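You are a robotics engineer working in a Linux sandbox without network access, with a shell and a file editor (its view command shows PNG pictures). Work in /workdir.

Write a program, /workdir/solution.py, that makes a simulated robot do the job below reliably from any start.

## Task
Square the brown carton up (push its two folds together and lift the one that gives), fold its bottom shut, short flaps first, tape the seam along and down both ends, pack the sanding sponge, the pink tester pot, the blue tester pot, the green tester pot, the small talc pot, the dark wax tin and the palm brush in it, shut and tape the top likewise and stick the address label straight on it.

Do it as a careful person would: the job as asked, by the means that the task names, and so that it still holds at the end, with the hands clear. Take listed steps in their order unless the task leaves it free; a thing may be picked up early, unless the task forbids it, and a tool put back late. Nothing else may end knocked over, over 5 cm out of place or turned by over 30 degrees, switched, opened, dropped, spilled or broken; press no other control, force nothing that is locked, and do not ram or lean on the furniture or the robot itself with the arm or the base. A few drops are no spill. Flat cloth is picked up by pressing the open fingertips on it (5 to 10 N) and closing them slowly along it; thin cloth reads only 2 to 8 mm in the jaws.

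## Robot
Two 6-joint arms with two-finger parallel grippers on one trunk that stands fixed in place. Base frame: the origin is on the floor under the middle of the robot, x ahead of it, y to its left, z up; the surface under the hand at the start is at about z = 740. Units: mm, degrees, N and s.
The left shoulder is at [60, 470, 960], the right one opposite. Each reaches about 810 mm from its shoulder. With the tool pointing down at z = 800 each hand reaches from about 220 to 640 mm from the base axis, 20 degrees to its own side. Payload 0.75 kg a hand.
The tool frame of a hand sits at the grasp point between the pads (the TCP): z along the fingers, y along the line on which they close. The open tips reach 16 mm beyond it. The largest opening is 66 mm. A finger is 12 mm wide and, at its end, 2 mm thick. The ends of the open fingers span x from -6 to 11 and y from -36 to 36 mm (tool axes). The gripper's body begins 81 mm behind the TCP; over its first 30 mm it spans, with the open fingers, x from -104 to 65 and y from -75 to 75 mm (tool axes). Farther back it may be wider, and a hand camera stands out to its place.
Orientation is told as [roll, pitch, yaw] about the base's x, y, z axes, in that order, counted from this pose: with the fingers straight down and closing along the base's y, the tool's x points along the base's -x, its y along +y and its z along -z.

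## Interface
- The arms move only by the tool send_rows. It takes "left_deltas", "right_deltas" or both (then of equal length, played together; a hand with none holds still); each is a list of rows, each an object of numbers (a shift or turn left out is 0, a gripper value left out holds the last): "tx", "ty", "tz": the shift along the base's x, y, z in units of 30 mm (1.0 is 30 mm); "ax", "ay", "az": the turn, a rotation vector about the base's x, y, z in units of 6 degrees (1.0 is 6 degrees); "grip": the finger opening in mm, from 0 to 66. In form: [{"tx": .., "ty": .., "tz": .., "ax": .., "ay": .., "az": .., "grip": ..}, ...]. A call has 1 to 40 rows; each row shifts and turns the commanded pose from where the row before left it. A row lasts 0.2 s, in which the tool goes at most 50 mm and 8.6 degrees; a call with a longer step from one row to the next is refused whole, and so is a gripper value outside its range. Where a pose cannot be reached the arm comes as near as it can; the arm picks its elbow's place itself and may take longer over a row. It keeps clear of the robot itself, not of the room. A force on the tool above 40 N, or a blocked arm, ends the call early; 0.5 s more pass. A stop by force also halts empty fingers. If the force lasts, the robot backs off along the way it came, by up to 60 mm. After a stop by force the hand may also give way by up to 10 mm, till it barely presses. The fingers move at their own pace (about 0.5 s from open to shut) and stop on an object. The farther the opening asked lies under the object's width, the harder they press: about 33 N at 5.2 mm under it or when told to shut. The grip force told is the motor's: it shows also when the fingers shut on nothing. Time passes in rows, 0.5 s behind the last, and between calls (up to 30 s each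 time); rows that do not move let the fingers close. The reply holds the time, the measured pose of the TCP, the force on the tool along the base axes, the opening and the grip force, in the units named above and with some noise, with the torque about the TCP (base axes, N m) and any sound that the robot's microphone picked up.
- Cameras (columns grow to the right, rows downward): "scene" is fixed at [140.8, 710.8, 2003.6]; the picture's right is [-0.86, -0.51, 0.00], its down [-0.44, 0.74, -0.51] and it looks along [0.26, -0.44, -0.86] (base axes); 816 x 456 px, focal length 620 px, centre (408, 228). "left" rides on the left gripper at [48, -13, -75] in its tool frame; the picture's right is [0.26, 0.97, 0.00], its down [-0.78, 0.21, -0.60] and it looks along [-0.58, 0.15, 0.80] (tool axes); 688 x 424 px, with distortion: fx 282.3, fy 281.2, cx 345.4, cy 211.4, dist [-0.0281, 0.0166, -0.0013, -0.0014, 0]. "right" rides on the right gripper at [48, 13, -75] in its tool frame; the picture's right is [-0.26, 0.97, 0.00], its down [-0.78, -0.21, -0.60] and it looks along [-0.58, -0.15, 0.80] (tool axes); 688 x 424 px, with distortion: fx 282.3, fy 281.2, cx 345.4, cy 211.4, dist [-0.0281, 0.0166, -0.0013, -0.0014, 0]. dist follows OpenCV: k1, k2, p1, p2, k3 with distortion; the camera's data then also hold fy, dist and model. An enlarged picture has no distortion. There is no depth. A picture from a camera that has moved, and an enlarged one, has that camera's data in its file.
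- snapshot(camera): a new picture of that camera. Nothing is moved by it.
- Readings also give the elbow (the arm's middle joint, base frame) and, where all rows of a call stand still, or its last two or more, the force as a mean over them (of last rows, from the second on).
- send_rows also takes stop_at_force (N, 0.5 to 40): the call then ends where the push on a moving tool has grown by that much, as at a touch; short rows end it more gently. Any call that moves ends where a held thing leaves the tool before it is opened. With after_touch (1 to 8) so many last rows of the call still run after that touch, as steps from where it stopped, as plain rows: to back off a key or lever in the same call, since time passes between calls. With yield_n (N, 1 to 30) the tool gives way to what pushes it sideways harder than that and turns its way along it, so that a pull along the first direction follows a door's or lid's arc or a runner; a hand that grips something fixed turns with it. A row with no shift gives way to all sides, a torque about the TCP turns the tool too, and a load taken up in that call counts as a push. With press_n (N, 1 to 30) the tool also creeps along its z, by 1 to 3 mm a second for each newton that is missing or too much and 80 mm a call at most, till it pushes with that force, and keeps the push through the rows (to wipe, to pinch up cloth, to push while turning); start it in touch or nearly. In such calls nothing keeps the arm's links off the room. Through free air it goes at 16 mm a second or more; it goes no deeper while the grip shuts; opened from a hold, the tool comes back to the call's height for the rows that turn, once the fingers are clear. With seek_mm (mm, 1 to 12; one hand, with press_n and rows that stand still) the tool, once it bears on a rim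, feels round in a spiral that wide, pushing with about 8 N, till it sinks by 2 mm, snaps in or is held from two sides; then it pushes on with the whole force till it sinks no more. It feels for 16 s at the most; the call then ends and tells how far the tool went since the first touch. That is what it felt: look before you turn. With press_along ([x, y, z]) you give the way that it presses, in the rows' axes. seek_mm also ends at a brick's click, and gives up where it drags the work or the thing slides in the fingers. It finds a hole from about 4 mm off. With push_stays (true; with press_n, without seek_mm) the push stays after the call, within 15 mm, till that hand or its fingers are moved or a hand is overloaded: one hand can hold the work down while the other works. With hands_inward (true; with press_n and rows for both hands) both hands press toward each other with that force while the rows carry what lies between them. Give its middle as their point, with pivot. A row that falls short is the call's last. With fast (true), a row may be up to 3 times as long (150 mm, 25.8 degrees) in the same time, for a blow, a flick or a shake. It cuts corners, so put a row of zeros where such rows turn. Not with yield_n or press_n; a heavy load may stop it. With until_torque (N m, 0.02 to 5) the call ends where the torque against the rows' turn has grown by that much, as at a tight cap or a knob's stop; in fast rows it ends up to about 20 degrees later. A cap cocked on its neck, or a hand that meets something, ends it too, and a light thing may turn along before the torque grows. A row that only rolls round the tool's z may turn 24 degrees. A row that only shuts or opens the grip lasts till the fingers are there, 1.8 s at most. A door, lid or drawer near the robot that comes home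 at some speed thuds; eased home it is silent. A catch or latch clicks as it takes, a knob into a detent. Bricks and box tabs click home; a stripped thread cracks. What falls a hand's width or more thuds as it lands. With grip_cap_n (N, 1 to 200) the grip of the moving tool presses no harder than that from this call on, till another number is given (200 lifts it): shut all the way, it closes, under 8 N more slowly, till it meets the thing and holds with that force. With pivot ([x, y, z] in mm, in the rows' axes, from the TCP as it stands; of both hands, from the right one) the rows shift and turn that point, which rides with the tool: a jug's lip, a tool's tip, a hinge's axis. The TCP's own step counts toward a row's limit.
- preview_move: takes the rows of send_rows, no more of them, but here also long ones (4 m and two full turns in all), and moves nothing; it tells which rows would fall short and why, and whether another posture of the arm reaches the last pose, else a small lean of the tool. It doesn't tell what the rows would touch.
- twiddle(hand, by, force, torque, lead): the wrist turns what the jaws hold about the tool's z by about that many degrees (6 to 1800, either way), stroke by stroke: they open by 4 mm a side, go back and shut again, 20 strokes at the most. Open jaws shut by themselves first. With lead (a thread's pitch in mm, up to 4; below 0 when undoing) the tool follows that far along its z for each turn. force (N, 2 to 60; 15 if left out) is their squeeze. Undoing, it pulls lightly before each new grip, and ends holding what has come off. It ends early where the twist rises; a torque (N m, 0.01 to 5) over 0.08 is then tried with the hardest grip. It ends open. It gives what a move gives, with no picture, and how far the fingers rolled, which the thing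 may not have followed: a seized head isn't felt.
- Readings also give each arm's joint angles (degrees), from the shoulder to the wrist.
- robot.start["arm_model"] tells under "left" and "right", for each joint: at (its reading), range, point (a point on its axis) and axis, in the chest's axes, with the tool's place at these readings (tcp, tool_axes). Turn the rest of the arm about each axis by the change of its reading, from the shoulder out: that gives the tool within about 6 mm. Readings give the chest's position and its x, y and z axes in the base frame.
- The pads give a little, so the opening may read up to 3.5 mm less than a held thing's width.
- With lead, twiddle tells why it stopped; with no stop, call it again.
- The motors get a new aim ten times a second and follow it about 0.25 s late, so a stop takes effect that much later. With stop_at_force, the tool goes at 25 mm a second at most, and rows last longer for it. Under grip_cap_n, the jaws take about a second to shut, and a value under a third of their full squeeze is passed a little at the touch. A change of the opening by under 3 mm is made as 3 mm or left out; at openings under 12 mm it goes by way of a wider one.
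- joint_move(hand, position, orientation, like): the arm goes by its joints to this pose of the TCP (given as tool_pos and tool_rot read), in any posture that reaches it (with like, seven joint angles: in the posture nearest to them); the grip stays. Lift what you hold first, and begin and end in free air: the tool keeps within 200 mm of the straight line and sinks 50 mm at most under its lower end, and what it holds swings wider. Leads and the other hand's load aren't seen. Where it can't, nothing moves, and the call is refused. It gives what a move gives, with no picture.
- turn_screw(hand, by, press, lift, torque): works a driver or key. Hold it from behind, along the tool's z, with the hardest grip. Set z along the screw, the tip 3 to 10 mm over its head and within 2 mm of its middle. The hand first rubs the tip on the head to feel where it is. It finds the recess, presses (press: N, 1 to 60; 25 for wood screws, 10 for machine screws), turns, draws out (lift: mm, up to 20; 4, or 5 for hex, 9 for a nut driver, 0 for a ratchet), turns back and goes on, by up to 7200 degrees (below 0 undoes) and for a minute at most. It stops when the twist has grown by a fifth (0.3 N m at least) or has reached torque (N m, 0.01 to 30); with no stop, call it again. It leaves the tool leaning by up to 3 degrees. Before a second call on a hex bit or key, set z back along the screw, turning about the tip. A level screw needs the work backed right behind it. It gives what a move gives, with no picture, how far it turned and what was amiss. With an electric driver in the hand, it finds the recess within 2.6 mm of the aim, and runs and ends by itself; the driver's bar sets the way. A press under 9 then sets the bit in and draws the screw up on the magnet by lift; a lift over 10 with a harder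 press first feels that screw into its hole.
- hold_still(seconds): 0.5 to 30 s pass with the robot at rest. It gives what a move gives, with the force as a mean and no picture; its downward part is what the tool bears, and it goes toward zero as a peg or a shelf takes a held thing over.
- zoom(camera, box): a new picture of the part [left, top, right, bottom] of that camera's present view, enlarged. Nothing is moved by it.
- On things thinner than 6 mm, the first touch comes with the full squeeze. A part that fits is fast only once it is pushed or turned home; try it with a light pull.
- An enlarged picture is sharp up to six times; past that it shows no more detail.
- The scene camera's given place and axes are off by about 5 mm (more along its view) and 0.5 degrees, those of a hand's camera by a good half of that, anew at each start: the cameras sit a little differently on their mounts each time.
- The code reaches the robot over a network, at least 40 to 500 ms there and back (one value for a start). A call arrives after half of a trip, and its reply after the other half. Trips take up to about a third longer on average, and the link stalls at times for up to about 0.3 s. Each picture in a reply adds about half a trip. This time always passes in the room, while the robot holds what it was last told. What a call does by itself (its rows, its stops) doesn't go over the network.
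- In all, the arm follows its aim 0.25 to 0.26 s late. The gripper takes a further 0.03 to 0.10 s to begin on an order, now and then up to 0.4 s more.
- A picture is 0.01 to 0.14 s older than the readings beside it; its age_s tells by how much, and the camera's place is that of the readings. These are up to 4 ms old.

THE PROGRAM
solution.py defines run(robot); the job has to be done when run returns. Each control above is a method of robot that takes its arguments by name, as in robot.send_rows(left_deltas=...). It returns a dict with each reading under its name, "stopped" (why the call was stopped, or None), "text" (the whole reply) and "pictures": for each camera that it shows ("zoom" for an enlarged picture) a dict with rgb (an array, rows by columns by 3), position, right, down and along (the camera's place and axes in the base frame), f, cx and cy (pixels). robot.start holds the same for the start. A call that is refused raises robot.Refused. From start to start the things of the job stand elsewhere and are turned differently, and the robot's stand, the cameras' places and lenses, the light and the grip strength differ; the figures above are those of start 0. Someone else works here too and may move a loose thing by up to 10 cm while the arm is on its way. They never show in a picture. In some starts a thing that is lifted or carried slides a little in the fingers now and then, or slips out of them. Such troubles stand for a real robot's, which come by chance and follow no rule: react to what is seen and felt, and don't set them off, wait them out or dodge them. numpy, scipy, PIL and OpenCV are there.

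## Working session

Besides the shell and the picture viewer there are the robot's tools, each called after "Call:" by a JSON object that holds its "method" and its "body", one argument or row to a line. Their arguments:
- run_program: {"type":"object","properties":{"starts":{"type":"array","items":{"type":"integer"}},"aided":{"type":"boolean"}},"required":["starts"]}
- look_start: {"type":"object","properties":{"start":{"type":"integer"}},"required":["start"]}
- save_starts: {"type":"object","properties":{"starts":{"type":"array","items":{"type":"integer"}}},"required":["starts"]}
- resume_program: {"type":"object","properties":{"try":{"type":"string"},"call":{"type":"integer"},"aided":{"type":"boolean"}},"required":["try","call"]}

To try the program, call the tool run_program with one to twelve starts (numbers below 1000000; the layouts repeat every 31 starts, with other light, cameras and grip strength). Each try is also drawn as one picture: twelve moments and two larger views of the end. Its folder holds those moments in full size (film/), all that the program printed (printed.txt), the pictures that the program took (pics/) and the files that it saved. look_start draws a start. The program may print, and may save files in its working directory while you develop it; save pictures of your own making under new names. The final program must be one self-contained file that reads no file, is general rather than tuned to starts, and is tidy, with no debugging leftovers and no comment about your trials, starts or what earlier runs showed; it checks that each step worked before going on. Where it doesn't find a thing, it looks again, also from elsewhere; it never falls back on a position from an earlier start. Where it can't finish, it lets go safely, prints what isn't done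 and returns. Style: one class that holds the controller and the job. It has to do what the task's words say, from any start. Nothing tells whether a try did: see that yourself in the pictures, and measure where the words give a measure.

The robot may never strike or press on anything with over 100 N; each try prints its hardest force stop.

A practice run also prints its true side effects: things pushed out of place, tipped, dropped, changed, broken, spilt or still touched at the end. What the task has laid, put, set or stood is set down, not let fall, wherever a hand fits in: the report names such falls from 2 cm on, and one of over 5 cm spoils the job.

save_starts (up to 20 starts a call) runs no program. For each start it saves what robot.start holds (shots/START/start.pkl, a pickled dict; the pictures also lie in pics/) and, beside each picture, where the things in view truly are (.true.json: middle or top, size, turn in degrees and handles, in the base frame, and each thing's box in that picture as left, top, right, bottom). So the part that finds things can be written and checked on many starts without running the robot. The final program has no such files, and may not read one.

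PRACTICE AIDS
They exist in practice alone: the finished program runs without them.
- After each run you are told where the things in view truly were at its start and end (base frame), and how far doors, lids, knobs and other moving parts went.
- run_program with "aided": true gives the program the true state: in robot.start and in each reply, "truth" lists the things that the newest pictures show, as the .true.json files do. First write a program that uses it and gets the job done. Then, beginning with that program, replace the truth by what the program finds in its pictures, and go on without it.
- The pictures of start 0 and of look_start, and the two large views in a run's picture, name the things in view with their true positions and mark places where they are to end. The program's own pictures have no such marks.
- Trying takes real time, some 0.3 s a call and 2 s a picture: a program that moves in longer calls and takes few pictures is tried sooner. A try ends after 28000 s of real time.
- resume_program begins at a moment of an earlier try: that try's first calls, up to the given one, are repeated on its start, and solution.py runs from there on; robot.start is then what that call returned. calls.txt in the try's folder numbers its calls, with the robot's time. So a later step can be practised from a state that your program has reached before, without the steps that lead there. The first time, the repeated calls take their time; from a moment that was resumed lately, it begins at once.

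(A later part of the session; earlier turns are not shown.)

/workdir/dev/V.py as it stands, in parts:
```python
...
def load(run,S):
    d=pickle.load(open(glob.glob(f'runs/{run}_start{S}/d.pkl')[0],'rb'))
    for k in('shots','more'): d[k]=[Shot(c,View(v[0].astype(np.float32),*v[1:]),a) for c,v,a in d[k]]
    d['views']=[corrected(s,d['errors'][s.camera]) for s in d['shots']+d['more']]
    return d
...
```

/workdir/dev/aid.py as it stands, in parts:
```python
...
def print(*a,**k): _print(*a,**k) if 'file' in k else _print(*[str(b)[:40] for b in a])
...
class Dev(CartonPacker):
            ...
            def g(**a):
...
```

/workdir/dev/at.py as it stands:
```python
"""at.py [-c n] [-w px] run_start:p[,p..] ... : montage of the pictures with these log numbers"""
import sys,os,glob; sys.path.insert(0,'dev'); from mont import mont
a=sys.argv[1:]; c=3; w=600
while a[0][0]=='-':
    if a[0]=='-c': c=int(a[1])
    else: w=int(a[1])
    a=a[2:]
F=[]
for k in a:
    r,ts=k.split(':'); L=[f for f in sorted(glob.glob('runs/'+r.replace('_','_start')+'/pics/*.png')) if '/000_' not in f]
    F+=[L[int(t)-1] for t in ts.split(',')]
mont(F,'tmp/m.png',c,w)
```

```bash
cd /workdir; diff runs/083_start0/solution.py runs/084_start1/solution.py | cut -c1-210; for r in 083_start0 083_start4 083_start11 084_start1 084_start8 084_start2 084_start5 084_start14 084_start16; do echo $r; grep -E ' tape gun |  gun r' runs/$r/log.txt | head -2 | cut -c1-110; done
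```

```text
303c303,304
< # The goods: width and height, and how each goes in. The tall ones stay in the middle, clear of the short flaps' arcs.
---
> # The goods: width and the height of the widest rim, colour, and how each goes in.
> # The tall ones stay in the middle, clear of the short flaps' arcs.
312c313
<          "palm brush": Good(38.0, 43.0, 59, 0.35, False, (-19, 31), (-32, 31), 180, 6, 12)}
---
>          "palm brush": Good(38.0, 35.0, 59, 0.35, False, (-19, 31), (-32, 31), 180, 6, 12)}
1515c1516
<             self.move({"right": hold(spot, new_yaw, 100, 0)["right"]}, step=15)
---
>             self.move({"right": hold(spot - 40 * heading(new_yaw), new_yaw, 90, 0)["right"]}, step=15)
1638d1638
<         self.set_down = None
1644c1644
<         self.lever["right"], self.load["right"], self.carried["right"], self.gun_hold = np.zeros(3), None, [], GUN_HOLD
---
>         self.unburden()
1649d1648
<         self.note_gun(self.gun)
1671c1670
<         wall, depth = CORNER[0] + ROLLER, 60.0
---
>         wall, depth = CORNER[0] + ROLLER, 52.0
1681,1682c1680,1681
<         self.swing(at(wall + 36, 20, 8, aside=-60))
<         self.move(at(wall + 30, -40, 4))
---
>         self.swing(at(wall + 36, 20, 14, aside=-60))
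>         self.move(at(wall + 28, -40, 10))
1685c1684
<         self.move(at(wall + 16, -52, 4), step=10)
---
>         self.move(at(wall + 15, -depth, 6), step=6)
1687,1688c1686
<         self.sounds.clear()
<         self.move(at(wall, -52, 4), at(wall, -52, 4, -7), step=5, rest=2)
---
>         self.move(at(wall, -depth, 4), at(wall, -depth, 4, -7), step=5, rest=2)
1691a1690,1691
>         self.move(at(face, -36, 4, -7), step=5)
>         self.sounds.clear()
1716,1717c1716,1719
<         self.move(at(face, -30, 59, 6), at(face, -depth, 54, 7), step=5, rest=2)
<         depth += np.clip(height() + depth, 0, 12)
---
>         self.move(at(face, -34, 58, 6), step=5, rest=1)
>         whole = caught and "snap" not in self.sounds and self.sounds.count("rip") >= 5
>         self.move(at(face, -depth, 54, 7), step=5, rest=2)
>         depth += np.clip(height() + depth + 2, 0, 12)
1721d1722
<         whole = caught and "snap" not in self.sounds and self.sounds.count("rip") >= 6
1725c1726
<         whole = whole and "snap" in self.sounds
---
>         whole = whole and self.sounds[-1] == "snap"
1817c1818
<         for tolerance in (22 if good.banded else 10, 22, 22):
---
>         for _ in range(3):
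1825c1826
<             if norm(seen.place - self.goods[name].place) < tolerance and seen.score > 0.2:
---
>             if norm(seen.place - self.goods[name].place) < 22 and seen.score > 0.2:
1831,1834c1832,1834
<         if good.banded:
<             across, off = grasp[1][:, 1], seen.place - self.goods[name].place
<             off = off if grasp[1][2, 2] < -0.85 else across * (off @ across)
<             grasp, self.goods[name] = shifted(grasp, off), self.goods[name]._replace(place=self.goods[name].place + off)
---
>         across, off = grasp[1][:, 1], seen.place - self.goods[name].place
>         off = off if grasp[1][2, 2] < -0.85 else across * (off @ across)
>         grasp, self.goods[name] = shifted(grasp, off), self.goods[name]._replace(place=self.goods[name].place + off)
1851c1851
<             self.carried["left"], self.set_down = [], None
---
>             self.unburden()
1857d1856
<         self.set_down = None
1863c1862
<         self.carried["left"] = []
---
>         self.unburden()
1928c1927
<         self.carried["left"], self.set_down = [], None
---
>         self.unburden()
2043a2043,2050
>     def unburden(self):
>         """Reckons with empty hands from here on."""
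>         self.set_down, self.gun_hold = None, GUN_HOLD
>         self.lever["right"], self.load["right"] = np.zeros(3), None
>         self.carried = {hand: [] for hand in HANDS}
>         if self.gun:
>             self.note_gun(self.gun)
> 
2048c2055
<         for ease_off in (lambda: self.set_down and self.set_down(),
---
>         for ease_off in (*[lambda: self.set_down and self.set_down()] * 4, self.unburden,
2188c2195
<         if not s.SEE: return
---
>         if not (s.SEE==1 or s.SEE and (s.number>=s.SEE or tag in('trouble','shut'))): return
2207c2214
<         if s.SEE and tag in('gauged','50','below','down','off'): s.shoot('scene',top,230); t=s.fresh.get('red tape gun',{})
---
>         if s.SEE==1 and tag in('gauged','50','below','down','off'): s.shoot('scene',top,230); t=s.fresh.get('red tape gun',{})
2210c2217
<         if not s.SEE: return
---
>         if not (s.SEE==1 or s.SEE and s.number==14): return
2215c2222
< Dev.LAST=99; Dev.SEE=1; Dev.MAXFAIL=5
---
> Dev.LAST=99; Dev.SEE=16; Dev.MAXFAIL=5
2217c2224
<     x=Dev(robot,2300,STATES); x.FIRST=x.number
---
>     x=Dev(robot,2100,STATES); x.FIRST=x.number
083_start0
  80  tape gun [ 637. -389.] -7 sc 0.92 err [2. 6.] 2.0
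 366  tape gun [ 648. -376.] 1 sc 0.26 err [ 5. -1.] 2.0
083_start4
  89  tape gun [ 550. -366.] 3 sc 0.96 err [3. 2.] 2.0
 441  tape gun [ 552. -371.] 2 sc 0.34 err [ 6. -0.] 2.0
083_start11
  84  tape gun [ 648. -378.] 1 sc 0.96 err [ 0. -1.] 2.0
 422  tape gun [ 651. -377.] 2 sc 0.36 err [ 2. -2.] 2.0
084_start1
  78  tape gun [ 561. -421.] 2 sc 0.96 err [4. 1.] 2.0
 338  tape gun [ 566. -420.] 3 sc 0.47 err [ 8. -1.] 2.0
084_start8
  87  tape gun [ 552. -271.] 1 sc 0.98 err [3. 1.] 2.0
 387  tape gun [ 555. -269.] 3 sc 0.21 err [5. 0.] 2.0
084_start2
  90  tape gun [ 511. -416.] 1 sc 0.97 err [4. 1.] 2.0
 355  tape gun [ 512. -418.] 2 sc 0.40 err [ 6. -3.] 2.0
084_start5
  72  tape gun [ 611. -264.] 2 sc 0.94 err [6. 0.] 2.0
 357  tape gun [ 613. -265.] 1 sc 0.38 err [9. 1.] 2.0
084_start14
  88  tape gun [ 597. -274.] 1 sc 0.88 err [-1.  1.] 2.0
 367  tape gun [ 595. -280.] -0 sc 0.36 err [-1. -3.] 2.0
084_start16
  88  tape gun [ 595. -391.] -9 sc 0.98 err [0. 7.] 2.0
 447  tape gun [ 608. -376.] 1 sc 0.30 err [ 4. -1.] 2.0
```

```bash
cd /workdir; cat dev/aid.py | cut -c1-260
```

```text
import pickle,time
np.set_printoptions(precision=1,suppress=True,linewidth=200)
cs=cos_sin
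def watchdog(sec=900):
    import threading,os,sys
    def die(): print('WATCHDOG'); sys.stdout.flush(); os._exit(3)
    t=threading.Timer(sec,die); t.daemon=True; t.start()
def truebox(T):
    """box frame from truth parts: centre, R=[U,V(top),N], theta, flap angles"""
    th=90.
    for k,g in (('left',0),('right',0),('back',1)):
        t=T.get(f'brown carton {k} wall')
        if t: th=180-t['now'] if g else t['now']
    c,s=cs(th); e=np.array([c,0,s]); V=EY; m=e*85
    W={'front':(np.zeros(3),EZ),'back':(e*170,-EZ),'left':(-120*EX+m,np.array([s,0,-c])),'right':(120*EX+m,-np.array([s,0,-c]))}
    A=[];B=[];fl={}
    for k,(p,n) in W.items():
        t=T.get('brown carton' if k=='front' else f'brown carton {k} wall')
        if t: A.append(p-n*1.8-m); B.append(t['centre'])
        for e2,sg in (('bottom',-1),('top',1)):
            t=T.get(f'brown carton {k} {e2} flap')
            if t:
                h=p+V*sg*(55.5 if k in('front','back') else 52); a,b=cs(t['now']); d=V*sg*a+n*b; o=V*sg*b-n*a
                A+=[h+d*42.5+o*1.8-m,h-m]; B+=[t['centre'],t['pivot']]; fl[k[0]+e2[0]]=t['now']
    if len(A)<3: return None
    A=np.array(A);B=np.array(B,float)
    R=Rotation.align_vectors(B-B.mean(0),A-A.mean(0))[0].as_matrix(); p=B.mean(0)-R@A.mean(0)
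    return p,R,th,fl,np.abs(A@R.T+p-B).max()

import base64,io,traceback
LOG=open('log.txt','w'); TRACE=open('trace.txt','w'); _print=print
def print(*a,**k): _print(*a,**k) if 'file' in k else _print(*[str(b)[:40] for b in a])
def pack_view(v): return (cv2.imencode('.jpg',v.rgb.clip(0,255).astype(np.uint8)[...,::-1],[1,93,cv2.IMWRITE_JPEG_SAMPLING_FACTOR,cv2.IMWRITE_JPEG_SAMPLING_FACTOR_444])[1].tobytes(),*v[1:])
class Dev(CartonPacker):
    SEE=True; CAP=1e9; fails=0; FIRST=0; LAST=99; BASE=0
    def __init__(s,robot,sec=3000,states=None):
        watchdog(sec); s.truth={}; s.fresh={}; s.note(robot.start); s.calls=0; s.t0=time.time(); s.nv=0; s.off=np.zeros(3); s.npic=0
        def wrapped(k,f):
            def g(**a):
                s.calls+=1; r=f(**a)
                if k in('snapshot','zoom'): s.note(r); s.npic+=1
                for l in r.get('text','').split('\n'):
                    if l.startswith('heard'): s.dev_log('  ~',l)
                if k=='send_rows': s.trace(r,a)
                for kk in r:
                    if 'out of reach' in kk: s.dev_log('  !! short',kk[:5],r[kk][:120],[f.name for f in traceback.extract_stack()[-7:-3]])
                if r.get('stopped') and 'stop_at_force' not in a: s.dev_log('  !! stopped',r['stopped'][:150])
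                return r
            return g
        for k in('snapshot','zoom','send_rows','hold_still','joint_move'): setattr(robot,k,wrapped(k,getattr(robot,k)))
        if states:
            st=min(pickle.loads(base64.b64decode(states)),key=lambda st:abs(st['T']-robot.start['time_s']))
            s.__dict__.update(st); s.robot=robot; s.t0=time.time(); s.npic=0
            s.overview=Shot('scene',View(np.zeros((456,816,3),np.float32),*st['overview']),None)
            s.carton=Carton(*s.carton); s.gun,s.label,s.leaflet,s.gun_home=(Found(*k) for k in (s.gun,s.label,s.leaflet,s.gun_home)); s.goods={k:Found(*v) for k,v in s.goods.items()}
        else: super().__init__(robot); s.number=0
    def dev_mark(s,tag):
        if s.bench is None: return
        st={k:v for k,v in s.__dict__.items() if k not in('robot','fresh')}; st['set_down']=None
        st.update(overview=tuple(s.overview.view[1:]),reading={k:v for k,v in s.reading.items() if k not in('pictures','truth')},T=s.reading['time_s'],
                  carton=tuple(s.carton),gun=tuple(s.gun),gun_home=tuple(s.gun_home),label=tuple(s.label),leaflet=tuple(s.leaflet),goods={k:tuple(v) for k,v in s.goods.items()})
        pickle.dump(st,open(f'state_{tag}.pkl','wb'))
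    def dev_skip(s,number,what):
        if number<s.FIRST or number>s.LAST: return True
        s.number=number; s.dev_log(f'=== {number} {what}: call {s.calls} real {time.time()-s.t0:.0f} cpu {time.process_time():.0f}'); s.dev_mark(number); return False
    def push_folds(s): s.dev_log('--- push: call',s.calls); s.dev_mark(f'{s.number}p'); super().push_folds()
    def persist(s,step):
        if s.reading['time_s']>s.CAP: return False
        return super().persist(step)
    def take_gun(s): s.dev_log('--- gun: call',s.calls); s.dev_mark(f'{s.number}g'); super().take_gun()
    def let_go(s): s.dev_log('!! LET GO',traceback.format_exc().strip().split('\n')[-1][:150],[f.name for f in traceback.extract_tb(__import__('sys').exc_info()[2])][1:]); super().let_go(); s.fails+=1; assert s.fails<s.MAXFAIL,'too many troubles'
    def dev_log(s,*a): print('%4.0f'%s.reading['time_s'],*[round(k,2) if isinstance(k,float) else k for k in a],file=LOG,flush=True)
    def note(s,r): s.fresh={t['name']:t for t in r.get('truth',[])}; s.truth.update(s.fresh); s.recent=(getattr(s,'recent',[])+[s.fresh])[-3:]
    def trace(s,r,a):
        who=[f for f in traceback.extract_stack()[:-2] if f.name not in('send','follow','move','glide','persist','work','run','shift')][-2:]
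        t=f"{s.calls} {r['time_s']:.0f} "+'/'.join(f.name[:14] for f in who)+f":{who[-1].lineno} n{len(a.get('left_deltas') or a.get('right_deltas'))}"
        for h in HANDS:
            if h+'_deltas' in a:
                q=s.read_angles(h,r)+s.errors[h][6:]; p=forward(h,q)[0]
                t+=f" | {h[0]} {p.round()} e{(p-s.planned(h)[0]).round()} F{np.round(r[h+'_contact_force'])} g{r[h+'_finger_gap']:.0f}"
        print(t.replace('.','').replace('  ',' ').replace('[ ','['),r['stopped'][:60] if r['stopped'] else '',file=TRACE,flush=True)
    def dev_label(s,views,f):
        s.dev_log(' label seen',((f.place-s.carton.rim)@about_z(s.carton.yaw)).round(),f.yaw-s.carton.yaw,f.score)
        s.keep('label',views,got=tuple(s.carton),guesses=[]); t=s.truth.get('address label'); c=truebox(s.truth)
        if t and c: s.dev_log(' label on top',((t['centre']-c[0])@c[1]).round(),'yaw',wrap(t['yaw']-bearing(c[1][:,0]),90),'tilt',t.get('tilt'))
    def rows_for(s,steps,*rest):
        for h in steps[0]:
            m=min(steps,key=lambda e:margin(e[h][0]))[h][0]
            if margin(m)<0: s.dev_log('  !! limit',h,m,[f.name for f in traceback.extract_stack()[-6:-2]])
        return super().rows_for(steps,*rest)
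    def dev_route(s,room,route,start,wanted):
        if room<-8:
            worst=min(((d-w,n) for a,b in zip([start]+route,route) for share in np.linspace(.1,1,10) for (n,d),w in zip(s.clearances({h:a[h]+(b[h]-a[h])*share for h in a}).items(),wanted)))
            s.dev_log('  !! route',*worst,list(start),[f.name for f in traceback.extract_stack()[-5:-2]])
    def boxtext(s,T):
        b=truebox(T)
        if b is None: return 'no box'
        p,R,th,fl,e=b; k=np.argmax(np.abs(R[2]))
        return f"{(p+s.off).round()} yaw {bearing(R[:,0]):.0f} {'UVN'[k]}{'+-'[int(R[2,k]<0)]} tilt {np.degrees(np.arccos(min(1,abs(R[2,k])))):.0f} th {th:.0f} "+' '.join(f'{k}{v:.0f}' for k,v in fl.items() if abs(v)>2.5)
    def dev_see(s,tag,P=None,half=260):
        if not (s.SEE==1 or s.SEE and (s.number>=s.SEE or tag in('trouble','shut'))): return
        s.shoot('scene',s.carton.rim if P is None and s.carton else np.array([400,0,800.]) if P is None else P,half); s.dev_log(f' >> {tag} p{s.npic}',s.boxtext(s.fresh))
    def keep(s,tag,views,**more):
        s.nv+=1; pickle.dump(dict(views=[pack_view(v) for v in views],truth={k:v for r in s.recent for k,v in r.items()},off=s.off,**more),open(f'v{s.nv:03d}_{tag}.pkl','wb'))
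    def dev_carton(s,tag,views,guesses,c,share):
        s.keep(tag,views,guesses=[tuple(g) for g in guesses],got=tuple(c)); T={k:v for r in s.recent for k,v in r.items()}
        s.dev_log(f' {tag} v{s.nv} {c.rim[:2].round()} {c.yaw:.0f} sk {c.skew:.0f}',c.folds.round() if c.rim[2]>741 else '',f'sh {share:.2f} |',s.boxtext(T))
    def dev_calibration(s,shots,values,shares):
        b=truebox(s.truth); pickle.dump([(k.camera,pack_view(k.view),k.angles) for k in shots],open('cal.pkl','wb'))
        if b: s.off=at_height(values[:3]-b[0],0)
        s.dev_log('cal',values[:3],'off',s.off[:2],'L',values[15:21],'R',values[27:],''.join(str(min(9,int(k*10))) for k in shares))
    def dev_found(s,what,f):
        t=s.truth.get({'tape gun':'red tape gun','label':'address label'}.get(what,what)); p=f.place+(about_z(f.yaw)@[-141,50,0] if what=='tape gun' else 0)
        s.dev_log(f' {what} {f.place[:2].round()} {f.yaw:.0f} sc {f.score:.2f}',*(['err',(p-t['centre']-s.off)[:2].round(),t['yaw'] if what not in GOODS or 'spon' in what else ''] if t else []))
    def dev_rep(s,tag,*hs):
        s.dev_log(' .',tag,*[f"{h[0]} {s.pose(h)[0].round()} err {(s.pose(h)[0]-s.planned(h)[0]).round()} F {np.round(s.reading[h+'_contact_force'])} gap {s.gap(h)}" for h in hs or HANDS])
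    def dev_gauge(s,views,values,shares): s.keep('gauge',views,pose=s.pose('right')); s.dev_log(' gauge',values,shares)
    def dev_gun(s,tag):
        top=s.carton.rim+3.5*EZ; B=about_z(s.carton.yaw); tip,R=s.pose('right'); G=R@s.gun_hold[1].T; P=tip+R@s.lever['right']; tp,Rp=s.planned('right'); Pp=tp+Rp@s.lever['right']; t={}
        if s.SEE==1 and tag in('gauged','50','below','down','off'): s.shoot('scene',top,230); t=s.fresh.get('red tape gun',{})
        s.dev_log(f' {tag} roller',((P-top)@B).round(),'err',((P-Pp)@B).round(),'F',(s.reading['right_contact_force']@B).round(),*([f'p{s.npic} c',(G.T@(t['centre']+s.off-P)-[-141,50,-2]).round(),'tilt',round(t['tilt']-np.degrees(np.arccos(G[2,2]))),s.boxtext(
    def dev_contents(s):
        if not (s.SEE==1 or s.SEE and s.number==14): return
        s.shoot('scene',s.carton.rim,200); u,v=level_axes(s.carton.yaw); c=s.carton.rim-s.off
        s.dev_log(f'  in p{s.npic}:',*[f"{k.split()[0]}({(t['centre']-c)@u:.0f},{(t['centre']-c)@v:.0f},{t['centre'][2]:.0f} t{t['tilt']}"+(f" y{t['yaw']}" if 'sponge' in k else '')+')' for k,t in s.truth.items() if k in GOODS and k not in s.goods])
```

```bash
cd /workdir; cat > tmp/g.py <<'E'
import pickle,glob
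for d in sorted(glob.glob('runs/08[34]_start*')):
    out=[]
    for f in sorted(glob.glob(d+'/state_*g.pkl')):
        r=pickle.load(open(f,'rb'))['reading']; out.append((r['right_finger_gap'],r['right_gripper_force']))
    print(d,out)
E
python3 tmp/g.py; cat src/p_fold.py
```

```text
runs/083_start0 [(65.9, 0.0), (65.9, 0.1)]
runs/083_start11 [(65.9, 0.0), (65.9, 0.0)]
runs/083_start13 [(66.0, 0.0)]
runs/083_start19 [(65.9, 0.1), (65.5, 0.1)]
runs/083_start3 [(66.0, 0.0), (66.0, 0.0)]
runs/083_start4 [(65.8, 0.0), (65.8, 0.1)]
runs/083_start6 [(65.8, 0.0), (66.0, 0.0)]
runs/083_start9 [(65.8, 0.0), (66.0, 0.0)]
runs/084_start1 [(65.9, 0.0), (65.9, 0.1)]
runs/084_start10 [(65.5, 0.0), (65.9, 0.1)]
runs/084_start12 []
runs/084_start14 [(66.0, 0.2)]
runs/084_start15 [(65.9, 0.0), (65.9, 0.1)]
runs/084_start16 [(65.9, 0.0), (65.5, 0.1)]
runs/084_start17 []
runs/084_start18 [(65.5, 0.1)]
runs/084_start2 [(66.0, 0.0)]
runs/084_start5 [(66.0, 0.1), (65.8, 0.0)]
runs/084_start7 [(65.6, 0.1)]
runs/084_start8 [(66.0, 0.0)]

    # ---- Squaring up and standing ----

    def drag_flat(self):
        """Slides the flat carton under two fingertips to where the hands get at its folds."""
        spot = self.flat_spot()

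        def fingers(rim, yaw, up=60.0, force=np.zeros(3)):
            tips = {hand: rim + SIDE[hand] * 150 * heading(yaw) + (11 + up) * EZ for hand in HANDS}
            return {hand: (tip, reaching(hand, tip, 14), force) for hand, tip in tips.items()}

        for _ in range(3):
            if norm(self.carton.rim - spot) < 16 and abs(self.carton.yaw + 90) < 5:
                return
            rim, yaw = self.approach(fingers, 0)
            pull = 2 * unit(spot - rim)
            self.move(fingers(rim, yaw, 8), step=15)
            self.settle(*HANDS, tries=1)
            self.move(*[fingers(rim, yaw, 8)] * 5, fingers(rim, yaw, 8, pull), fingers(spot, -90, 8, pull), step=6, rest=2, press_n=4, press_along=[0, 0, -1])
            self.dev_rep('dragged')
            self.move(fingers(spot, -90, 80), step=15)
            self.settle(*HANDS)
            self.expect(rim=spot, yaw=-90.0)
            self.find_carton()

    def push_folds(self):
        """Pushes the two folds together, lifts the one that gives and bends the walls past square."""
        start = self.carton.skew if self.carton.skew > 6 else 2.0

        def folds(rim, yaw, angle, slide=0.0):
            u, v = level_axes(yaw)
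            front = rim - 30 * v + (slide - HALF_WIDTH * cos_sin(start)[0]) * u
            return front - 124 * u, front + 122 * u + 170 * (cos_sin(angle)[0] * u + cos_sin(angle)[1] * EZ * (angle > 3))

        def beside(rim, yaw, up=70.0):
            (u, v), (left, right) = level_axes(yaw), folds(rim, yaw, start)
            return {"left": (left - 15 * u + up * EZ, axes(leaning(u, 14), u)), "right": (right + 16 * u + up * EZ, tilted(-v, u, 8, 10, 1))}

        rim, yaw = self.approach(beside, 0)
        u, v = level_axes(yaw)
        self.move(beside(rim, yaw, 14), step=15)
        self.settle(*HANDS)
        self.touch_down(beside(rim, yaw, 0))

        def push(force, angle, slide=0.0, lean=14.0, roll=0.0, lift=0.0):
            left, right = folds(rim, yaw, angle, slide)
            squeeze = unit(right - left) * force
            return {"left": (left, axes(leaning(u, lean), u) @ about_z(roll), squeeze - 4 * EZ),
                    "right": (right, tilted(-v, u, 8, 10, 1), EZ * lift - squeeze)}

        self.dev_rep('down')
        self.move(push(0, start, lift=-3), push(6, start, lift=-2), step=3, rest=2)
        self.dev_rep('touch')
        if start < 10:
            span = norm(self.pose("left")[0] - self.pose("right")[0])
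            self.move(push(16, start), push(20, 5, lift=4), push(22, 10, lift=4), step=5, rest=4, patience=0)
            self.dev_rep(22)
            self.dev_see('10')
            for force in (20, 23, 24):
                self.move(push(force, 20, lift=2), step=5, rest=3, patience=0)
                self.dev_rep(force)
                if norm(self.pose("left")[0] - self.pose("right")[0]) < span - 4:
                    break
            else:
                self.move(push(10, 5), step=8)
                raise Mishap("neither fold gives")
        self.move(*(push(*args) for args in ((12, 24, 5), (8, 35, 20, 22), (5, 50, 45, 32, 90)) if args[1] > min(start, 49)), step=8)
        self.dev_see('50')
        middle = rim + (110 - HALF_WIDTH * cos_sin(start)[0]) * u

        def bend(angle, levelled, lean):
            c, s = cos_sin(angle)
            tip = turn(v * np.degrees(np.arctan2(170 * s, 240 + 170 * c)) * levelled)
            left, right = tip @ (-240 * u), tip @ (170 * (c * u + s * EZ))
            hinge = middle - 30 * v - u * ((left + right) @ u) / 2
            return {"left": (hinge + left - 2 * u + 2 * EZ, axes(leaning(u, lean), -v), 2 * u),
                    "right": (hinge + right - 4 * EZ, tilted(-v, u, 0, 10, 1), -2 * u)}

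        self.move(*(bend(*args) for args in ((60, .5, 35), (75, .8, 38), (90, 1, 40), (105, 1, 45), (120, 1, 50), (135, 1, 55))), step=8, rest=20)
        self.dev_see('over')
        self.move(*(bend(*args) for args in ((120, .9, 55), (105, .6, 55), (95, .3, 55), (85, .1, 50), (75, 0, 50), (60, 0, 50))), step=10)
        self.shift(left=-20 * u + 25 * EZ, right=40 * u + 50 * EZ)
        self.shift(left=-20 * u + 130 * EZ, right=20 * u + 30 * EZ)
        self.expect(rim=middle, skew=85.0)

    def square_up(self):
        if self.carton.skew < 6:
            for name in GOODS:
                if min(self.out_of_the_way(middle[None])[0] - radius for middle, radius in discs(name, self.goods[name])) < 0:
                    self.relocate(name)
            self.drag_flat()
        if self.carton.skew < 65:
            self.push_folds()
        self.find_carton({"skew": 55.0}, {"skew": 25.0}, {"skew": 2.0})
        if self.carton.skew < 65:
            raise Mishap("the carton has not stayed square")

    def stand(self):
        """Takes the lying carton by the short flaps that face the robot and stands it on its other end."""
        if self.carton.rim[2] == INVERTED:
            return
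        spot, up = self.work_spot(INVERTED), (HALF_WIDTH + 4.5) * EZ

        def tipping(rim, yaw, tilt):
            for tipped in range(0, 91, 15):
                share, (c, s) = tipped / 90, cos_sin(tipped)
                middle = at_height(rim + (spot - rim) * share, TABLE + 140 * s + 88 * c + 25)
                yield stand_grip(middle, yaw + (-90 - yaw) * share, tipped, tilt, 20 * share)

        def worth(tilt):
            ways = [stand_grip(self.carton.rim + up, self.carton.yaw, 0, tilt), *tipping(*self.carton[:2], tilt)]
            return min(20, *(self.ease(hand, [way[hand] for way in ways], 0, ("goods", "carton", "arm")) for hand in HANDS))

        tilt = max((32, 36, 40, 44, 48, 52), key=worth)
        self.dev_log('tilt', tilt, worth(tilt))
        rim, yaw = self.approach(lambda rim, yaw: shifted_way(stand_grip(rim + up, yaw, 0, 55, back=90), 50 * EZ), 56)
        self.move(stand_grip(rim + up, yaw, 0, tilt, back=65))
        self.settle(*HANDS)
        self.move(stand_grip(rim + up, yaw, 0, tilt), step=12)
        self.settle(*HANDS, tries=1)
        self.pinch_flaps(*HANDS)
        self.set_down, self.doubts = self.lower_carton, [{"rim": at_height(spot, height), "yaw": -90.0} for height in (LYING, INVERTED)]
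        self.move(*tipping(rim, yaw, tilt), step=15)
        self.settle(*HANDS, tries=1, within=4)
        middle = spot - (HALF_HEIGHT - 10) * EZ
        self.move(stand_grip(middle, -90, 90, tilt, 20), step=4, rest=1)
        self.set_down = None
        self.grip(left=20, right=20)
        self.move(stand_grip(middle, -90, 90, 20, 15), step=15)
        self.grip(left=40, right=40)
        self.move(stand_grip(middle, -90, 90, 7, 8, depth=-15), step=15)
        self.expect(Carton(spot, -90.0, 90.0, np.array([-8.0, -8.0, 0, 0])))
        self.find_carton({"rim": at_height(spot, LYING)})
        if self.carton.rim[2] != INVERTED:
            raise Mishap("the carton has not stayed on its end")

    def pinch_flaps(self, *hands):
        self.grip(**dict.fromkeys(hands, 0))
        self.dev_rep('pinched')
        if not all(1.2 < self.gap(hand) < 9 for hand in hands):
            raise Mishap("a hand has missed its flap")

    def lower_carton(self):
        self.set_down = None
        depth = min(self.pose(hand)[0][2] for hand in HANDS) - TABLE - 60
        self.move({hand: shifted(self.planned(hand), -min(depth, 60) * EZ) for hand in HANDS}, step=4, stop_at_force=8)

    # ---- Folding ----

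    def carry_by_short_flaps(self):
        """Takes the standing carton by its short flaps to the work spot and keeps hold of them; gives that spot."""
        spot = self.work_spot(self.carton.rim[2])

        def both(rim, yaw, fold=-10.0, radius=115.0):
            return {hand: short_flap_grip(rim, yaw, hand, fold, -20, radius) for hand in HANDS}

        rim, yaw = self.approach(both, 56)
        self.move(both(rim, yaw, -3, 50), step=12)
        self.settle(*HANDS)
        self.pinch_flaps(*HANDS)
        carrying = [both(rim + (spot - rim) * share + 5 * EZ, yaw + (-90 - yaw) * share, -3, 50) for share in (0, 0.5, 1)]
        self.move(*carrying, both(spot, -90, -3, 50), step=15)
        self.expect(rim=spot, yaw=-90.0)
        return spot

    def bend_long_flaps_out(self, angle):
        """Pushes both long flaps outward from inside, by so many degrees."""
        (rim, yaw, _, folds), (u, v) = self.carton, level_axes(self.carton.yaw)
        first = -max(*folds[2:], 0)

        def push(fold, off=4.0, lift=0.0):
            return {hand: (on_flap(rim - SIDE[hand] * HALF_WIDTH * v + lift * EZ, -SIDE[hand] * v, fold, 62, off),
                           tilted(SIDE[hand] * u, v, 35, 0, -1)) for hand in HANDS}

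        self.swing(push(first, 12, 70), dict.fromkeys(HANDS, 0))
        self.move(push(first, 12), step=15)
        self.settle(*HANDS)
        self.move(push(15), push(35), push(angle), step=8, rest=15)
        self.move(push(35), push(15), push(10, 4, 90), step=15)
        self.expect(folds=np.array([*folds[:2], 36 - angle, 36 - angle]))
        self.find_carton()

    def free_short_flaps(self):
        """Bends long flaps back that lean into the short flaps' way."""
        if max(self.carton.folds[2:]) > 10:
            self.bend_long_flaps_out(40)

    def crease_short_flaps(self):
        """Starts the crease of each short flap while the other hand steadies the carton."""
        self.free_short_flaps()
        spot = self.carry_by_short_flaps()

        def hold(hand, fold, radius=50.0):
            return {hand: short_flap_grip(spot, -90, hand, fold, -20 - 0.4 * max(fold - 10, 0) * (hand == "right"), radius)}

        self.move({**hold("left", 15), **hold("right", -14)})
        for hand in HANDS:
            self.move(*(hold(hand, fold) for fold in (15, 30, 42, 18)), step=10)
            self.grip(**{hand: 30})
            self.move(hold(hand, 18, 110), shifted_way(hold(hand, -20, 110), 30 * EZ - 40 * SIDE[hand] * EY), step=20)
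        self.expect(folds=np.array([10.0, 10.0, 0, 0]))
        self.find_carton()

    def tuck_short_flaps(self):
        """Bends both short flaps so far in that they spring back no higher than level."""
        self.free_short_flaps()
        splay = np.clip(-min(self.carton.folds[:2]), 0, 30)

        def push(rim, yaw, fold=-splay, lean=35.0, off=50.0, lift=75.0):
            inward = {hand: -SIDE[hand] * heading(yaw) for hand in HANDS}
            return {hand: (on_flap(rim - HALF_LENGTH * way + (lift - 3.5) * EZ, way, fold, 62, off), axes(leaning(way, lean), way))
                    for hand, way in inward.items()}

        rim, yaw = self.approach(push, 40)
        bends = [push(rim, yaw, fold, lean, 6, 0)
                 for fold, lean in ((15, 35), (30, 33), (50, 30), (70, 30), (90, 30), (110, 25), (125, 18), (140, 10), (150, 5), (158, 0))]
        self.move(push(rim, yaw, lift=20), push(rim, yaw, off=24, lift=0), step=15)
        self.settle(*HANDS)
        self.move(*bends, step=8)
        self.reading = self.robot.hold_still(seconds=25)
        self.dev_rep('tucked')
        self.dev_see('in')
        self.move(*bends[-2:3:-1], push(rim, yaw, 70, 30, 25, 0), push(rim, yaw, 50, 30, 25, 60), step=15)
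        longs = self.carton.folds[2:]
        self.expect(folds=np.array([90, 90, *longs]))
        self.find_carton({"folds": np.array([30, 90, *longs])}, {"folds": np.array([90, 30, *longs])})
        if min(self.carton.folds[:2]) < 55:
            raise Mishap("a short flap has sprung up again")

    def take_long_flaps(self, hands):
        """Takes hold of upright long flaps, the far one with the left hand; with both hands, carries the carton to the gun."""
        splays = np.clip(-self.carton.folds[2:], -30, 30)

        def hold(rim, yaw, radius=110.0, out=1.4):
            (u, v), lean = level_axes(yaw), 20 + 0.2 * (radius - 32)
            poses = {"left": (rim + (HALF_WIDTH + out * splays[1]) * v - 45 * u + radius * EZ, tilted(-u, v, lean, 0, 1)),
                     "right": (rim - (HALF_WIDTH + out * splays[0]) * v + 58 * u + (radius + 15) * EZ, tilted(u, v, 20, 0, -1))}
            return {hand: poses[hand] for hand in hands}

        rim, yaw = self.approach(hold, 56)
        self.move(hold(rim, yaw, 60, 1.2), hold(rim, yaw, 32, 0.6), step=12)
        self.settle(*hands)
        self.pinch_flaps(*hands)
        if hands == HANDS:
            spot, new_yaw = self.taping_spot(rim[2])
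            carrying = [hold(rim + (spot - rim) * share + 2 * EZ, yaw + (new_yaw - yaw) * share**0.6, 32, 0) for share in np.linspace(0, 1, 9)]
            self.move(hold(rim, yaw, 32, 0), *carrying, hold(spot, new_yaw, 32, 0), step=15)
            self.settle(*HANDS, tries=1)
            self.expect(rim=spot, yaw=new_yaw)
            self.dev_see('carried')
            self.grip(right=30)
            self.move({"right": hold(spot - 40 * heading(new_yaw), new_yaw, 90, 0)["right"]}, step=15)

    def fold_long_flaps(self):
        """The right hand folds the near flap; the left, which holds the far one, folds that and takes over both."""
        (rim, yaw, _, folds), holding = self.carton, self.planned("left")
        (u, v), first = level_axes(yaw), folds[2] if folds[2] > 30 else 0.0

        def near(fold, radius=70.0, off=3.0, effort=1.0):
            push = flap_force(v, fold, radius) * effort
            return {"right": (on_flap(rim - HALF_WIDTH * v + 20 * u, v, fold, radius, off), tilted(u, v, 25, -17, -1), push),
                    "left": (*holding, -v * (push @ v))}

        def far(fold, lean, radius, opening, effort=1.0):
            point = on_flap(rim + HALF_WIDTH * v - 45 * u, -v, fold, radius, 3)
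            return {"left": (*by_finger(point, tilted(-u, v, 20, -lean, 1), v, opening), flap_force(-v, fold, radius) * effort)}

        clear = 20 + max(-folds[2], 0)
        self.swing({"right": near(0, 115, clear + 5)["right"][:2]}, {"right": 0})
        self.move(near(first, 70, clear, 0), step=15)
        self.settle("right")
        self.move(*(near(fold) for fold in np.linspace(first, 90, 7)), step=7)
        self.move({"right": (*self.planned("right"), -18 * EZ)}, step=6, rest=2)
        self.dev_see('pressed')
        self.move(far(20, 20, 32, 6, 0), far(35, 35, 32, 6, 0), step=8)
        self.grip(left=28)
        self.move(far(25, 20, 70, 28, 0), step=12)
        self.move(*(far(fold, lean, 71, 28) for fold, lean in ((40, 15), (55, 10), (72, 5), (90, 0))), step=7)
        self.move({"left": (*self.planned("left"), -24 * EZ), "right": self.planned("right")}, step=6, rest=2)
        self.shift(right=80 * EZ + 30 * u - 40 * v)

    def press_long_flaps(self):
        """Presses both long flaps, which lean inward, down with the left hand's open fingers."""
        def above(rim, yaw, up=100.0, force=0.0):
            u, v = level_axes(yaw)
            return {"left": (rim - 45 * u + up * EZ, tilted(-u, v, 20, 0, 1), -force * EZ)}

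        rim, yaw = self.approach(lambda rim, yaw: {"left": above(rim, yaw)["left"][:2]}, 66)
        self.settle("left")
        self.move(above(rim, yaw, 50), above(rim, yaw, 20, 12), step=6)
        self.move(above(rim, yaw, 3, 20), step=4, rest=2, grips={"left": 28})

    def shut_long_flaps(self):
        """Folds the long flaps and leaves the left hand on both, across the seam."""
        near, far = self.carton.folds[2:]
        if far > 30:
            self.press_long_flaps()
        else:
            self.take_long_flaps(HANDS if near < 30 else ("left",))
            self.fold_long_flaps()
        self.dev_see('shut')
        self.dev_rep('shut')
        self.expect(folds=np.full(4, 90.0))
        self.find_carton({"folds": np.array([90, 90, 45.0, 90])}, {"folds": np.array([90, 90, 90, 45.0])}, hands=("right",))
        if min(self.carton.folds[2:]) < 68 or abs(self.pose("left")[0][2] - self.carton.rim[2] - 3) > 14:
            raise Mishap("the long flaps are not down")
```

```bash
cd /workdir; grep -n "def gun_solids" -A16 src/*.py; for s in 11 6 0; do grep -E ' (50|below|down|off) roller' runs/083_start$s/log.txt | head -8 | cut -c1-135; done; ls runs | tail -30 | tr '\n' ' '; ls dev tmp | tr '\n' ' '
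```

```text
src/d_find.py:103:def gun_solids(roller, frame):
src/d_find.py-104-    """The gun's roll and handle."""
src/d_find.py-105-    return [roller + solid @ frame.T for solid in (cylinder(GUN_ROLL - 25 * EZ, 53.6, 50.0), cuboid(GUN_HANDLE, 64 * EX, 9.2 * EY, 16 * EZ))]
src/d_find.py-106-
src/d_find.py-107-
src/d_find.py-108-def spot_gun(views, middle, half):
src/d_find.py-109-    """The gun's roller as it lies, by the red of its hub and handle."""
src/d_find.py-110-    points, plan = ground_plan(views, middle, half, ROLLER_HEIGHT + 25)
src/d_find.py-111-    red = hued(plan, 25, 0.3)
src/d_find.py-112-    ahead, aside = (GUN_HANDLE - GUN_ROLL)[:2]
src/d_find.py-113-    hub = disc(red, 0, 36) - disc(red, 42, 54)
src/d_find.py-114-    place, yaw, score = best_of(points, lambda yaw: (hub + cover(red, 200, lambda a, b: (np.abs(a - ahead) < 60) & (np.abs(b - aside) < 12), yaw)) / 2,
src/d_find.py-115-                                np.arange(-30, 31, 3))
src/d_find.py-116-    return fit_gun(views, place, yaw)._replace(score=score)
src/d_find.py-117-
src/d_find.py-118-
src/d_find.py-119-def fit_gun(views, roll, yaw):
 465  50 roller [54.  3.  9.] err [ 4. -2. -4.] F [ 4. 11. 11.] p72 c [-2. -1.  3.] tilt 0 [419. -54. 881.] yaw -33 V- tilt 0 th 88 fb9
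 496  below roller [-129.    4.  -12.] err [ 1.  4. -2.] F [-18.  16.  -4.] p73 c [-4. -4.  7.] tilt 0 [419. -54. 880.] yaw -33 V- tilt
 504  down roller [-120.    4.  -63.] err [ 0.  4. -3.] F [-16.  14.  -5.] p74 c [-2. -6.  6.] tilt 0 [419. -55. 880.] yaw -33 V- tilt 
 515  off roller [-169.    2.   43.] err [ 1.  2. -2.] F [-2.  3. -9.] p75 c [-2. -7.  5.] tilt 0 [419. -55. 880.] yaw -33 V- tilt 0 th
1162  50 roller [52. -1.  7.] err [ 2. -6. -6.] F [5. 9. 8.] p157 c [-2.  0.  2.] tilt 0 [453. -53. 797.] yaw -28 V+ tilt 0 th 88 ft90 
1197  below roller [-116.    2.  -19.] err [-1.  2. -9.] F [-13.  14.  -7.] p158 c [-2. -9.  8.] tilt 2 [454. -52. 797.] yaw -28 V+ til
1203  down roller [-113.    3.  -69.] err [-2.  3. -9.] F [-13.  12.  -7.] p159 c [-2. -9. 10.] tilt 2 [454. -52. 797.] yaw -28 V+ tilt
1214  off roller [-167.   -0.   38.] err [ 3. -0. -7.] F [ -1.   2. -10.] p160 c [-2. -9.  9.] tilt -1 [454. -52. 797.] yaw -28 V+ tilt
 494  50 roller [55.  3.  7.] err [ 5. -2. -6.] F [ 2.  5. 10.] p76 c [-5. -3.  2.] tilt 1 [ 322. -104.  881.] yaw -39 V- tilt 0 th 88 
 526  below roller [-129.    2.  -15.] err [ 2.  2. -5.] F [-18.  11.  -5.] p77 c [-8. -1.  2.] tilt -1 [ 322. -105.  880.] yaw -39 V- 
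 532  down roller [-125.    1.  -64.] err [ 2.  1. -4.] F [-19.   9.  -5.] p78 c [-6. -2.  2.] tilt -2 [ 322. -105.  881.] yaw -39 V- t
 542  off roller [-169.    0.   42.] err [ 2.  0. -3.] F [-3.  4. -8.] p79 c [-4. -5.  2.] tilt -2 [ 322. -106.  881.] yaw -39 V- tilt 
1184  50 roller [54. -2.  4.] err [ 4. -7. -9.] F [4. 7. 7.] p162 c [-6. -1.  2.] tilt 1 [ 414. -102.  797.] yaw -38 V+ tilt 0 th 88 ft
1215  below roller [-133.   -1.  -16.] err [ 3. -1. -6.] F [-15.  10.  -9.] p163 c [-7.  0. -1.] tilt 0 [ 415. -103.  797.] yaw -38 V+ 
1221  down roller [-129.   -1.  -67.] err [ 3. -1. -7.] F [-14.  10.  -8.] p164 c [-5. -1. -1.] tilt 0 [ 415. -102.  797.] yaw -38 V+ t
1231  off roller [-168.   -3.   40.] err [ 2. -3. -5.] F [-3.  4. -9.] p165 c [-4. -2. -1.] tilt 1 [ 415. -103.  797.] yaw -38 V+ tilt 
 403  50 roller [52.  1.  9.] err [ 2. -3. -3.] F [ 5. 11. 12.] p71 c [-3. -6.  0.] tilt -1 [419. -53. 881.] yaw -33 V- tilt 0 th 88 fb
 431  below roller [-128.    4.  -14.] err [ 2.  4. -4.] F [-16.  17.  -3.] p72 c [-7. -8. -1.] tilt -1 [419. -54. 881.] yaw -33 V- til
 438  down roller [-119.    3.  -65.] err [ 1.  3. -6.] F [-16.  16.  -5.] p73 c [ -5. -10.   1.] tilt -2 [419. -54. 881.] yaw -33 V- t
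 448  off roller [-169.    0.   46.] err [1. 0. 0.] F [  5. -13. -12.] p74 c [ -1. -12.  -1.] tilt -1 [419. -54. 881.] yaw -33 V- tilt 
1065  50 roller [55.  0. 14.] err [ 5. -5.  2.] F [ 5.  9. 11.] p159 c [ 4. -5. -0.] tilt 0 [447. -49. 797.] yaw -29 V+ tilt 0 th 88 ft
1092  below roller [-133.    1.  -10.] err [ 2.  1. -6.] F [-13.  14.  -6.] p160 c [ 2. -8. -1.] tilt -1 [447. -48. 797.] yaw -28 V+ ti
1098  down roller [-128.   -0.  -60.] err [ 3. -0. -6.] F [-14.  13.  -7.] p161 c [  4. -10.  -1.] tilt -1 [447. -48. 797.] yaw -28 V+ 
1108  off roller [-167.   -2.   45.] err [ 4. -2. -5.] F [-2.  3. -8.] p162 c [  7. -11.  -2.] tilt -1 [447. -48. 797.] yaw -28 V+ tilt
080_start9 081_start6 082_start0 082_start11 082_start13 082_start19 082_start3 082_start4 082_start6 082_start9 083_start0 083_start11 083_start13 083_start19 083_start3 083_start4 083_start6 083_start9 084_start1 084_start10 084_start12 084_start14 084_start15 084_start16 084_start17 084_start18 084_start2 084_start5 084_start7 084_start8 dev: L.py V.py aid.py aid_old.py an1.py an2.py at.py cal1.py cal2.py dry.sh dryall.sh e.py e1.py ed.py fake.py gun.py kin.py lay.py lg.sh lib0.py lib1.py mk.py mk.sh mont.py ops.py ortho.py sq.py  tmp: br.pkl br.py c1.py c2.py c3.py cal.pkl dry0.txt dry1.txt dry10.txt dry11.txt dry12.txt dry13.txt dry14.txt dry15.txt dry16.txt dry17.txt dry18.txt dry19.txt dry2.txt dry3.txt dry4.txt dry5.txt dry6.txt dry7.txt dry8.txt dry9.txt e.py exp.py f.py f1.py f2.py fake far.py g.py m.png m0.png m12.png m18.png m6.png o0.txt o1.txt o19.txt o2.txt p2.py p3.py p4.py p5.py p6.py plan.py r.out r.py r2.py r3.py src_before_integration t.py t1.py t2.py t3.py tp.py u.py 
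```

```bash
cd /workdir; python3 dev/at.py -c 3 -w 660 083_11:73,74,75,158,159,160 083_6:77,78,79
```

```text
(no output)
```

View /workdir/tmp/m.png

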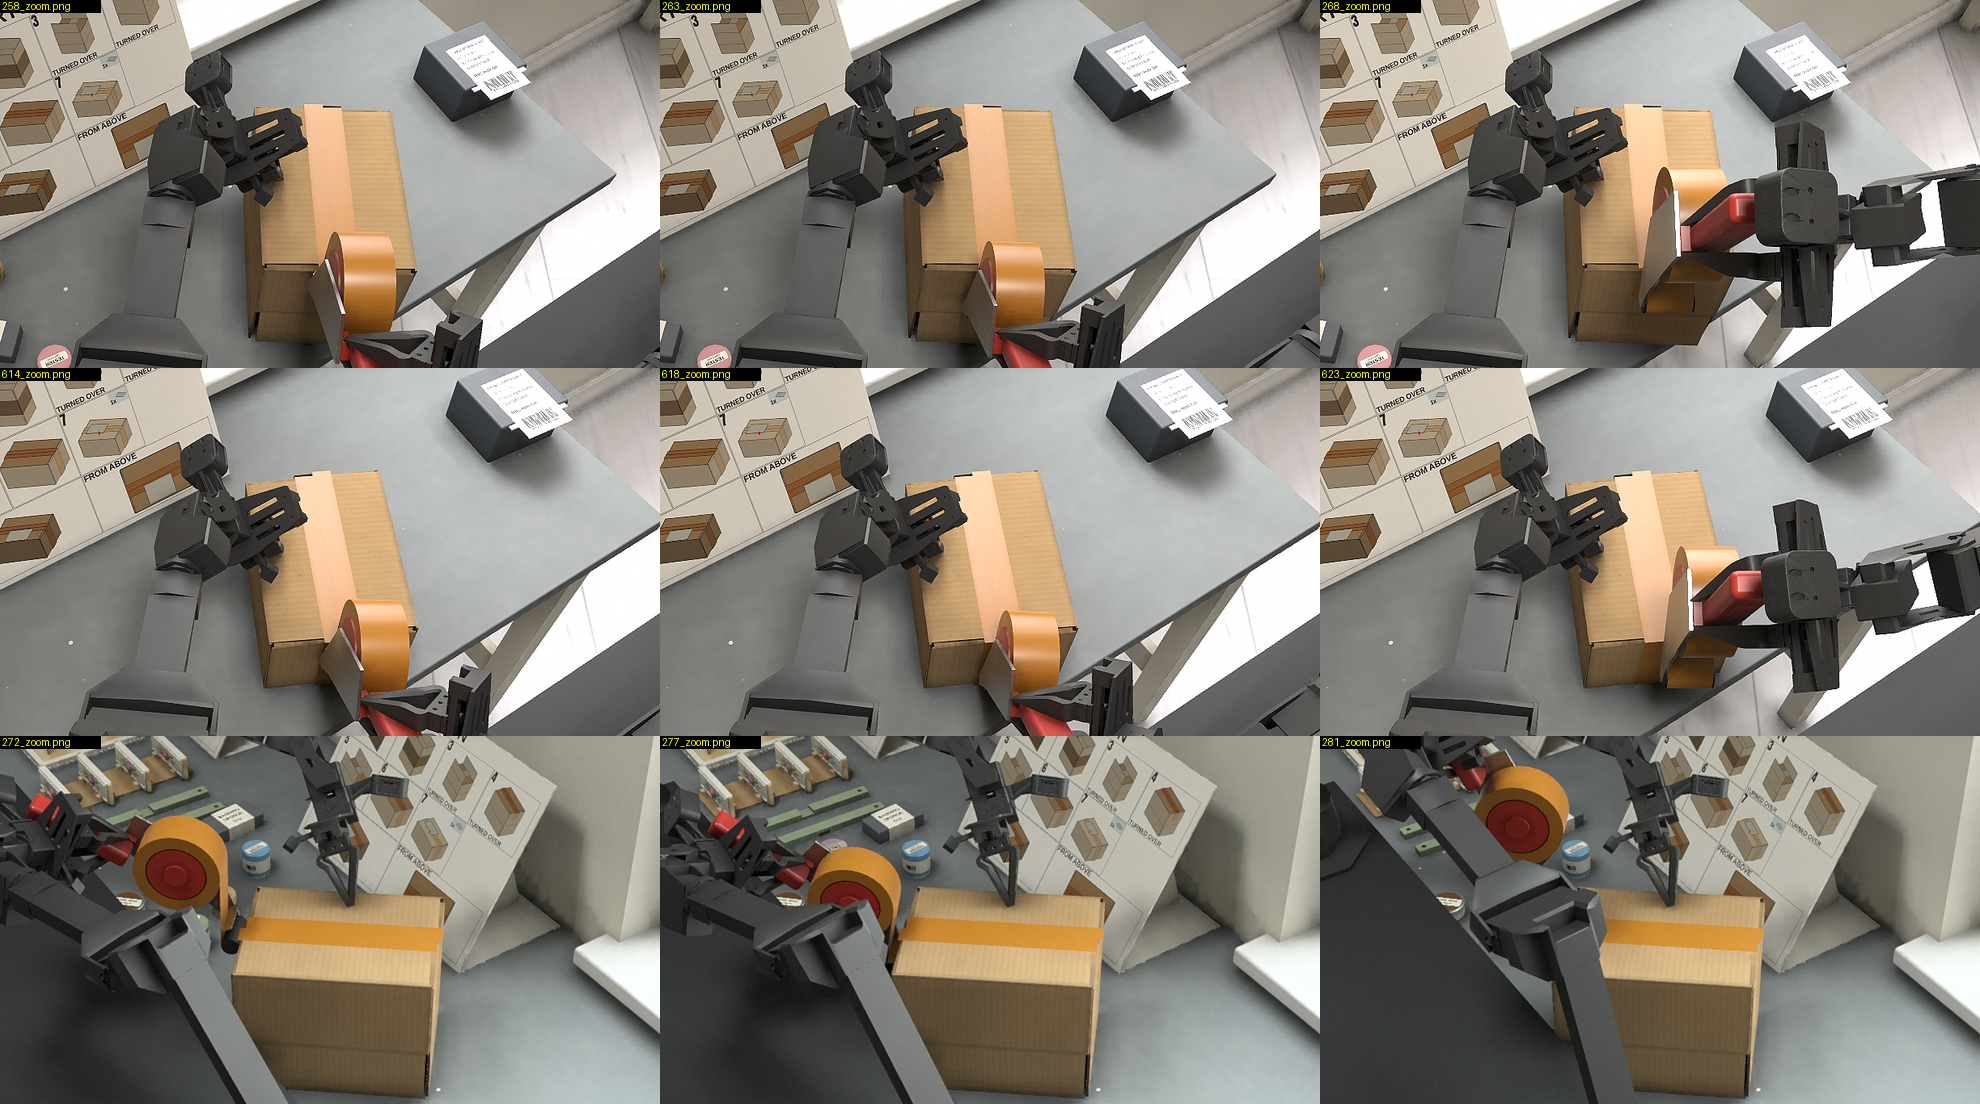

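```bash
cd /workdir; cat > tmp/t.py <<'E'
from PIL import Image
import glob
def P(r,n): return Image.open([f for f in sorted(glob.glob(f'runs/{r}/pics/*.png')) if '/000_' not in f][n-1])
a=P('083_start6',77); W,H=a.size; print(W,H)
k=W/660
def crop(im,x0,y0,x1,y1): return im.crop((int(x0*k),int(y0*k),int(x1*k),int(y1*k))).resize((600,600),Image.LANCZOS)
ims=[crop(a,110,60,310,260),crop(P('083_start6',78),110,60,310,260),crop(P('084_start10',71),270,50,400,180),crop(P('083_start6',76),200,0,480,280),crop(P('083_start6',163),110,60,310,260),crop(P('084_start2',72),460,240,600,368)]
m=Image.new('RGB',(1800,1200))
for i,im in enumerate(ims): m.paste(im,(i%3*600,i//3*600))
m.save('tmp/m.png')
E
python3 tmp/t.py
```

```text
816 456
```

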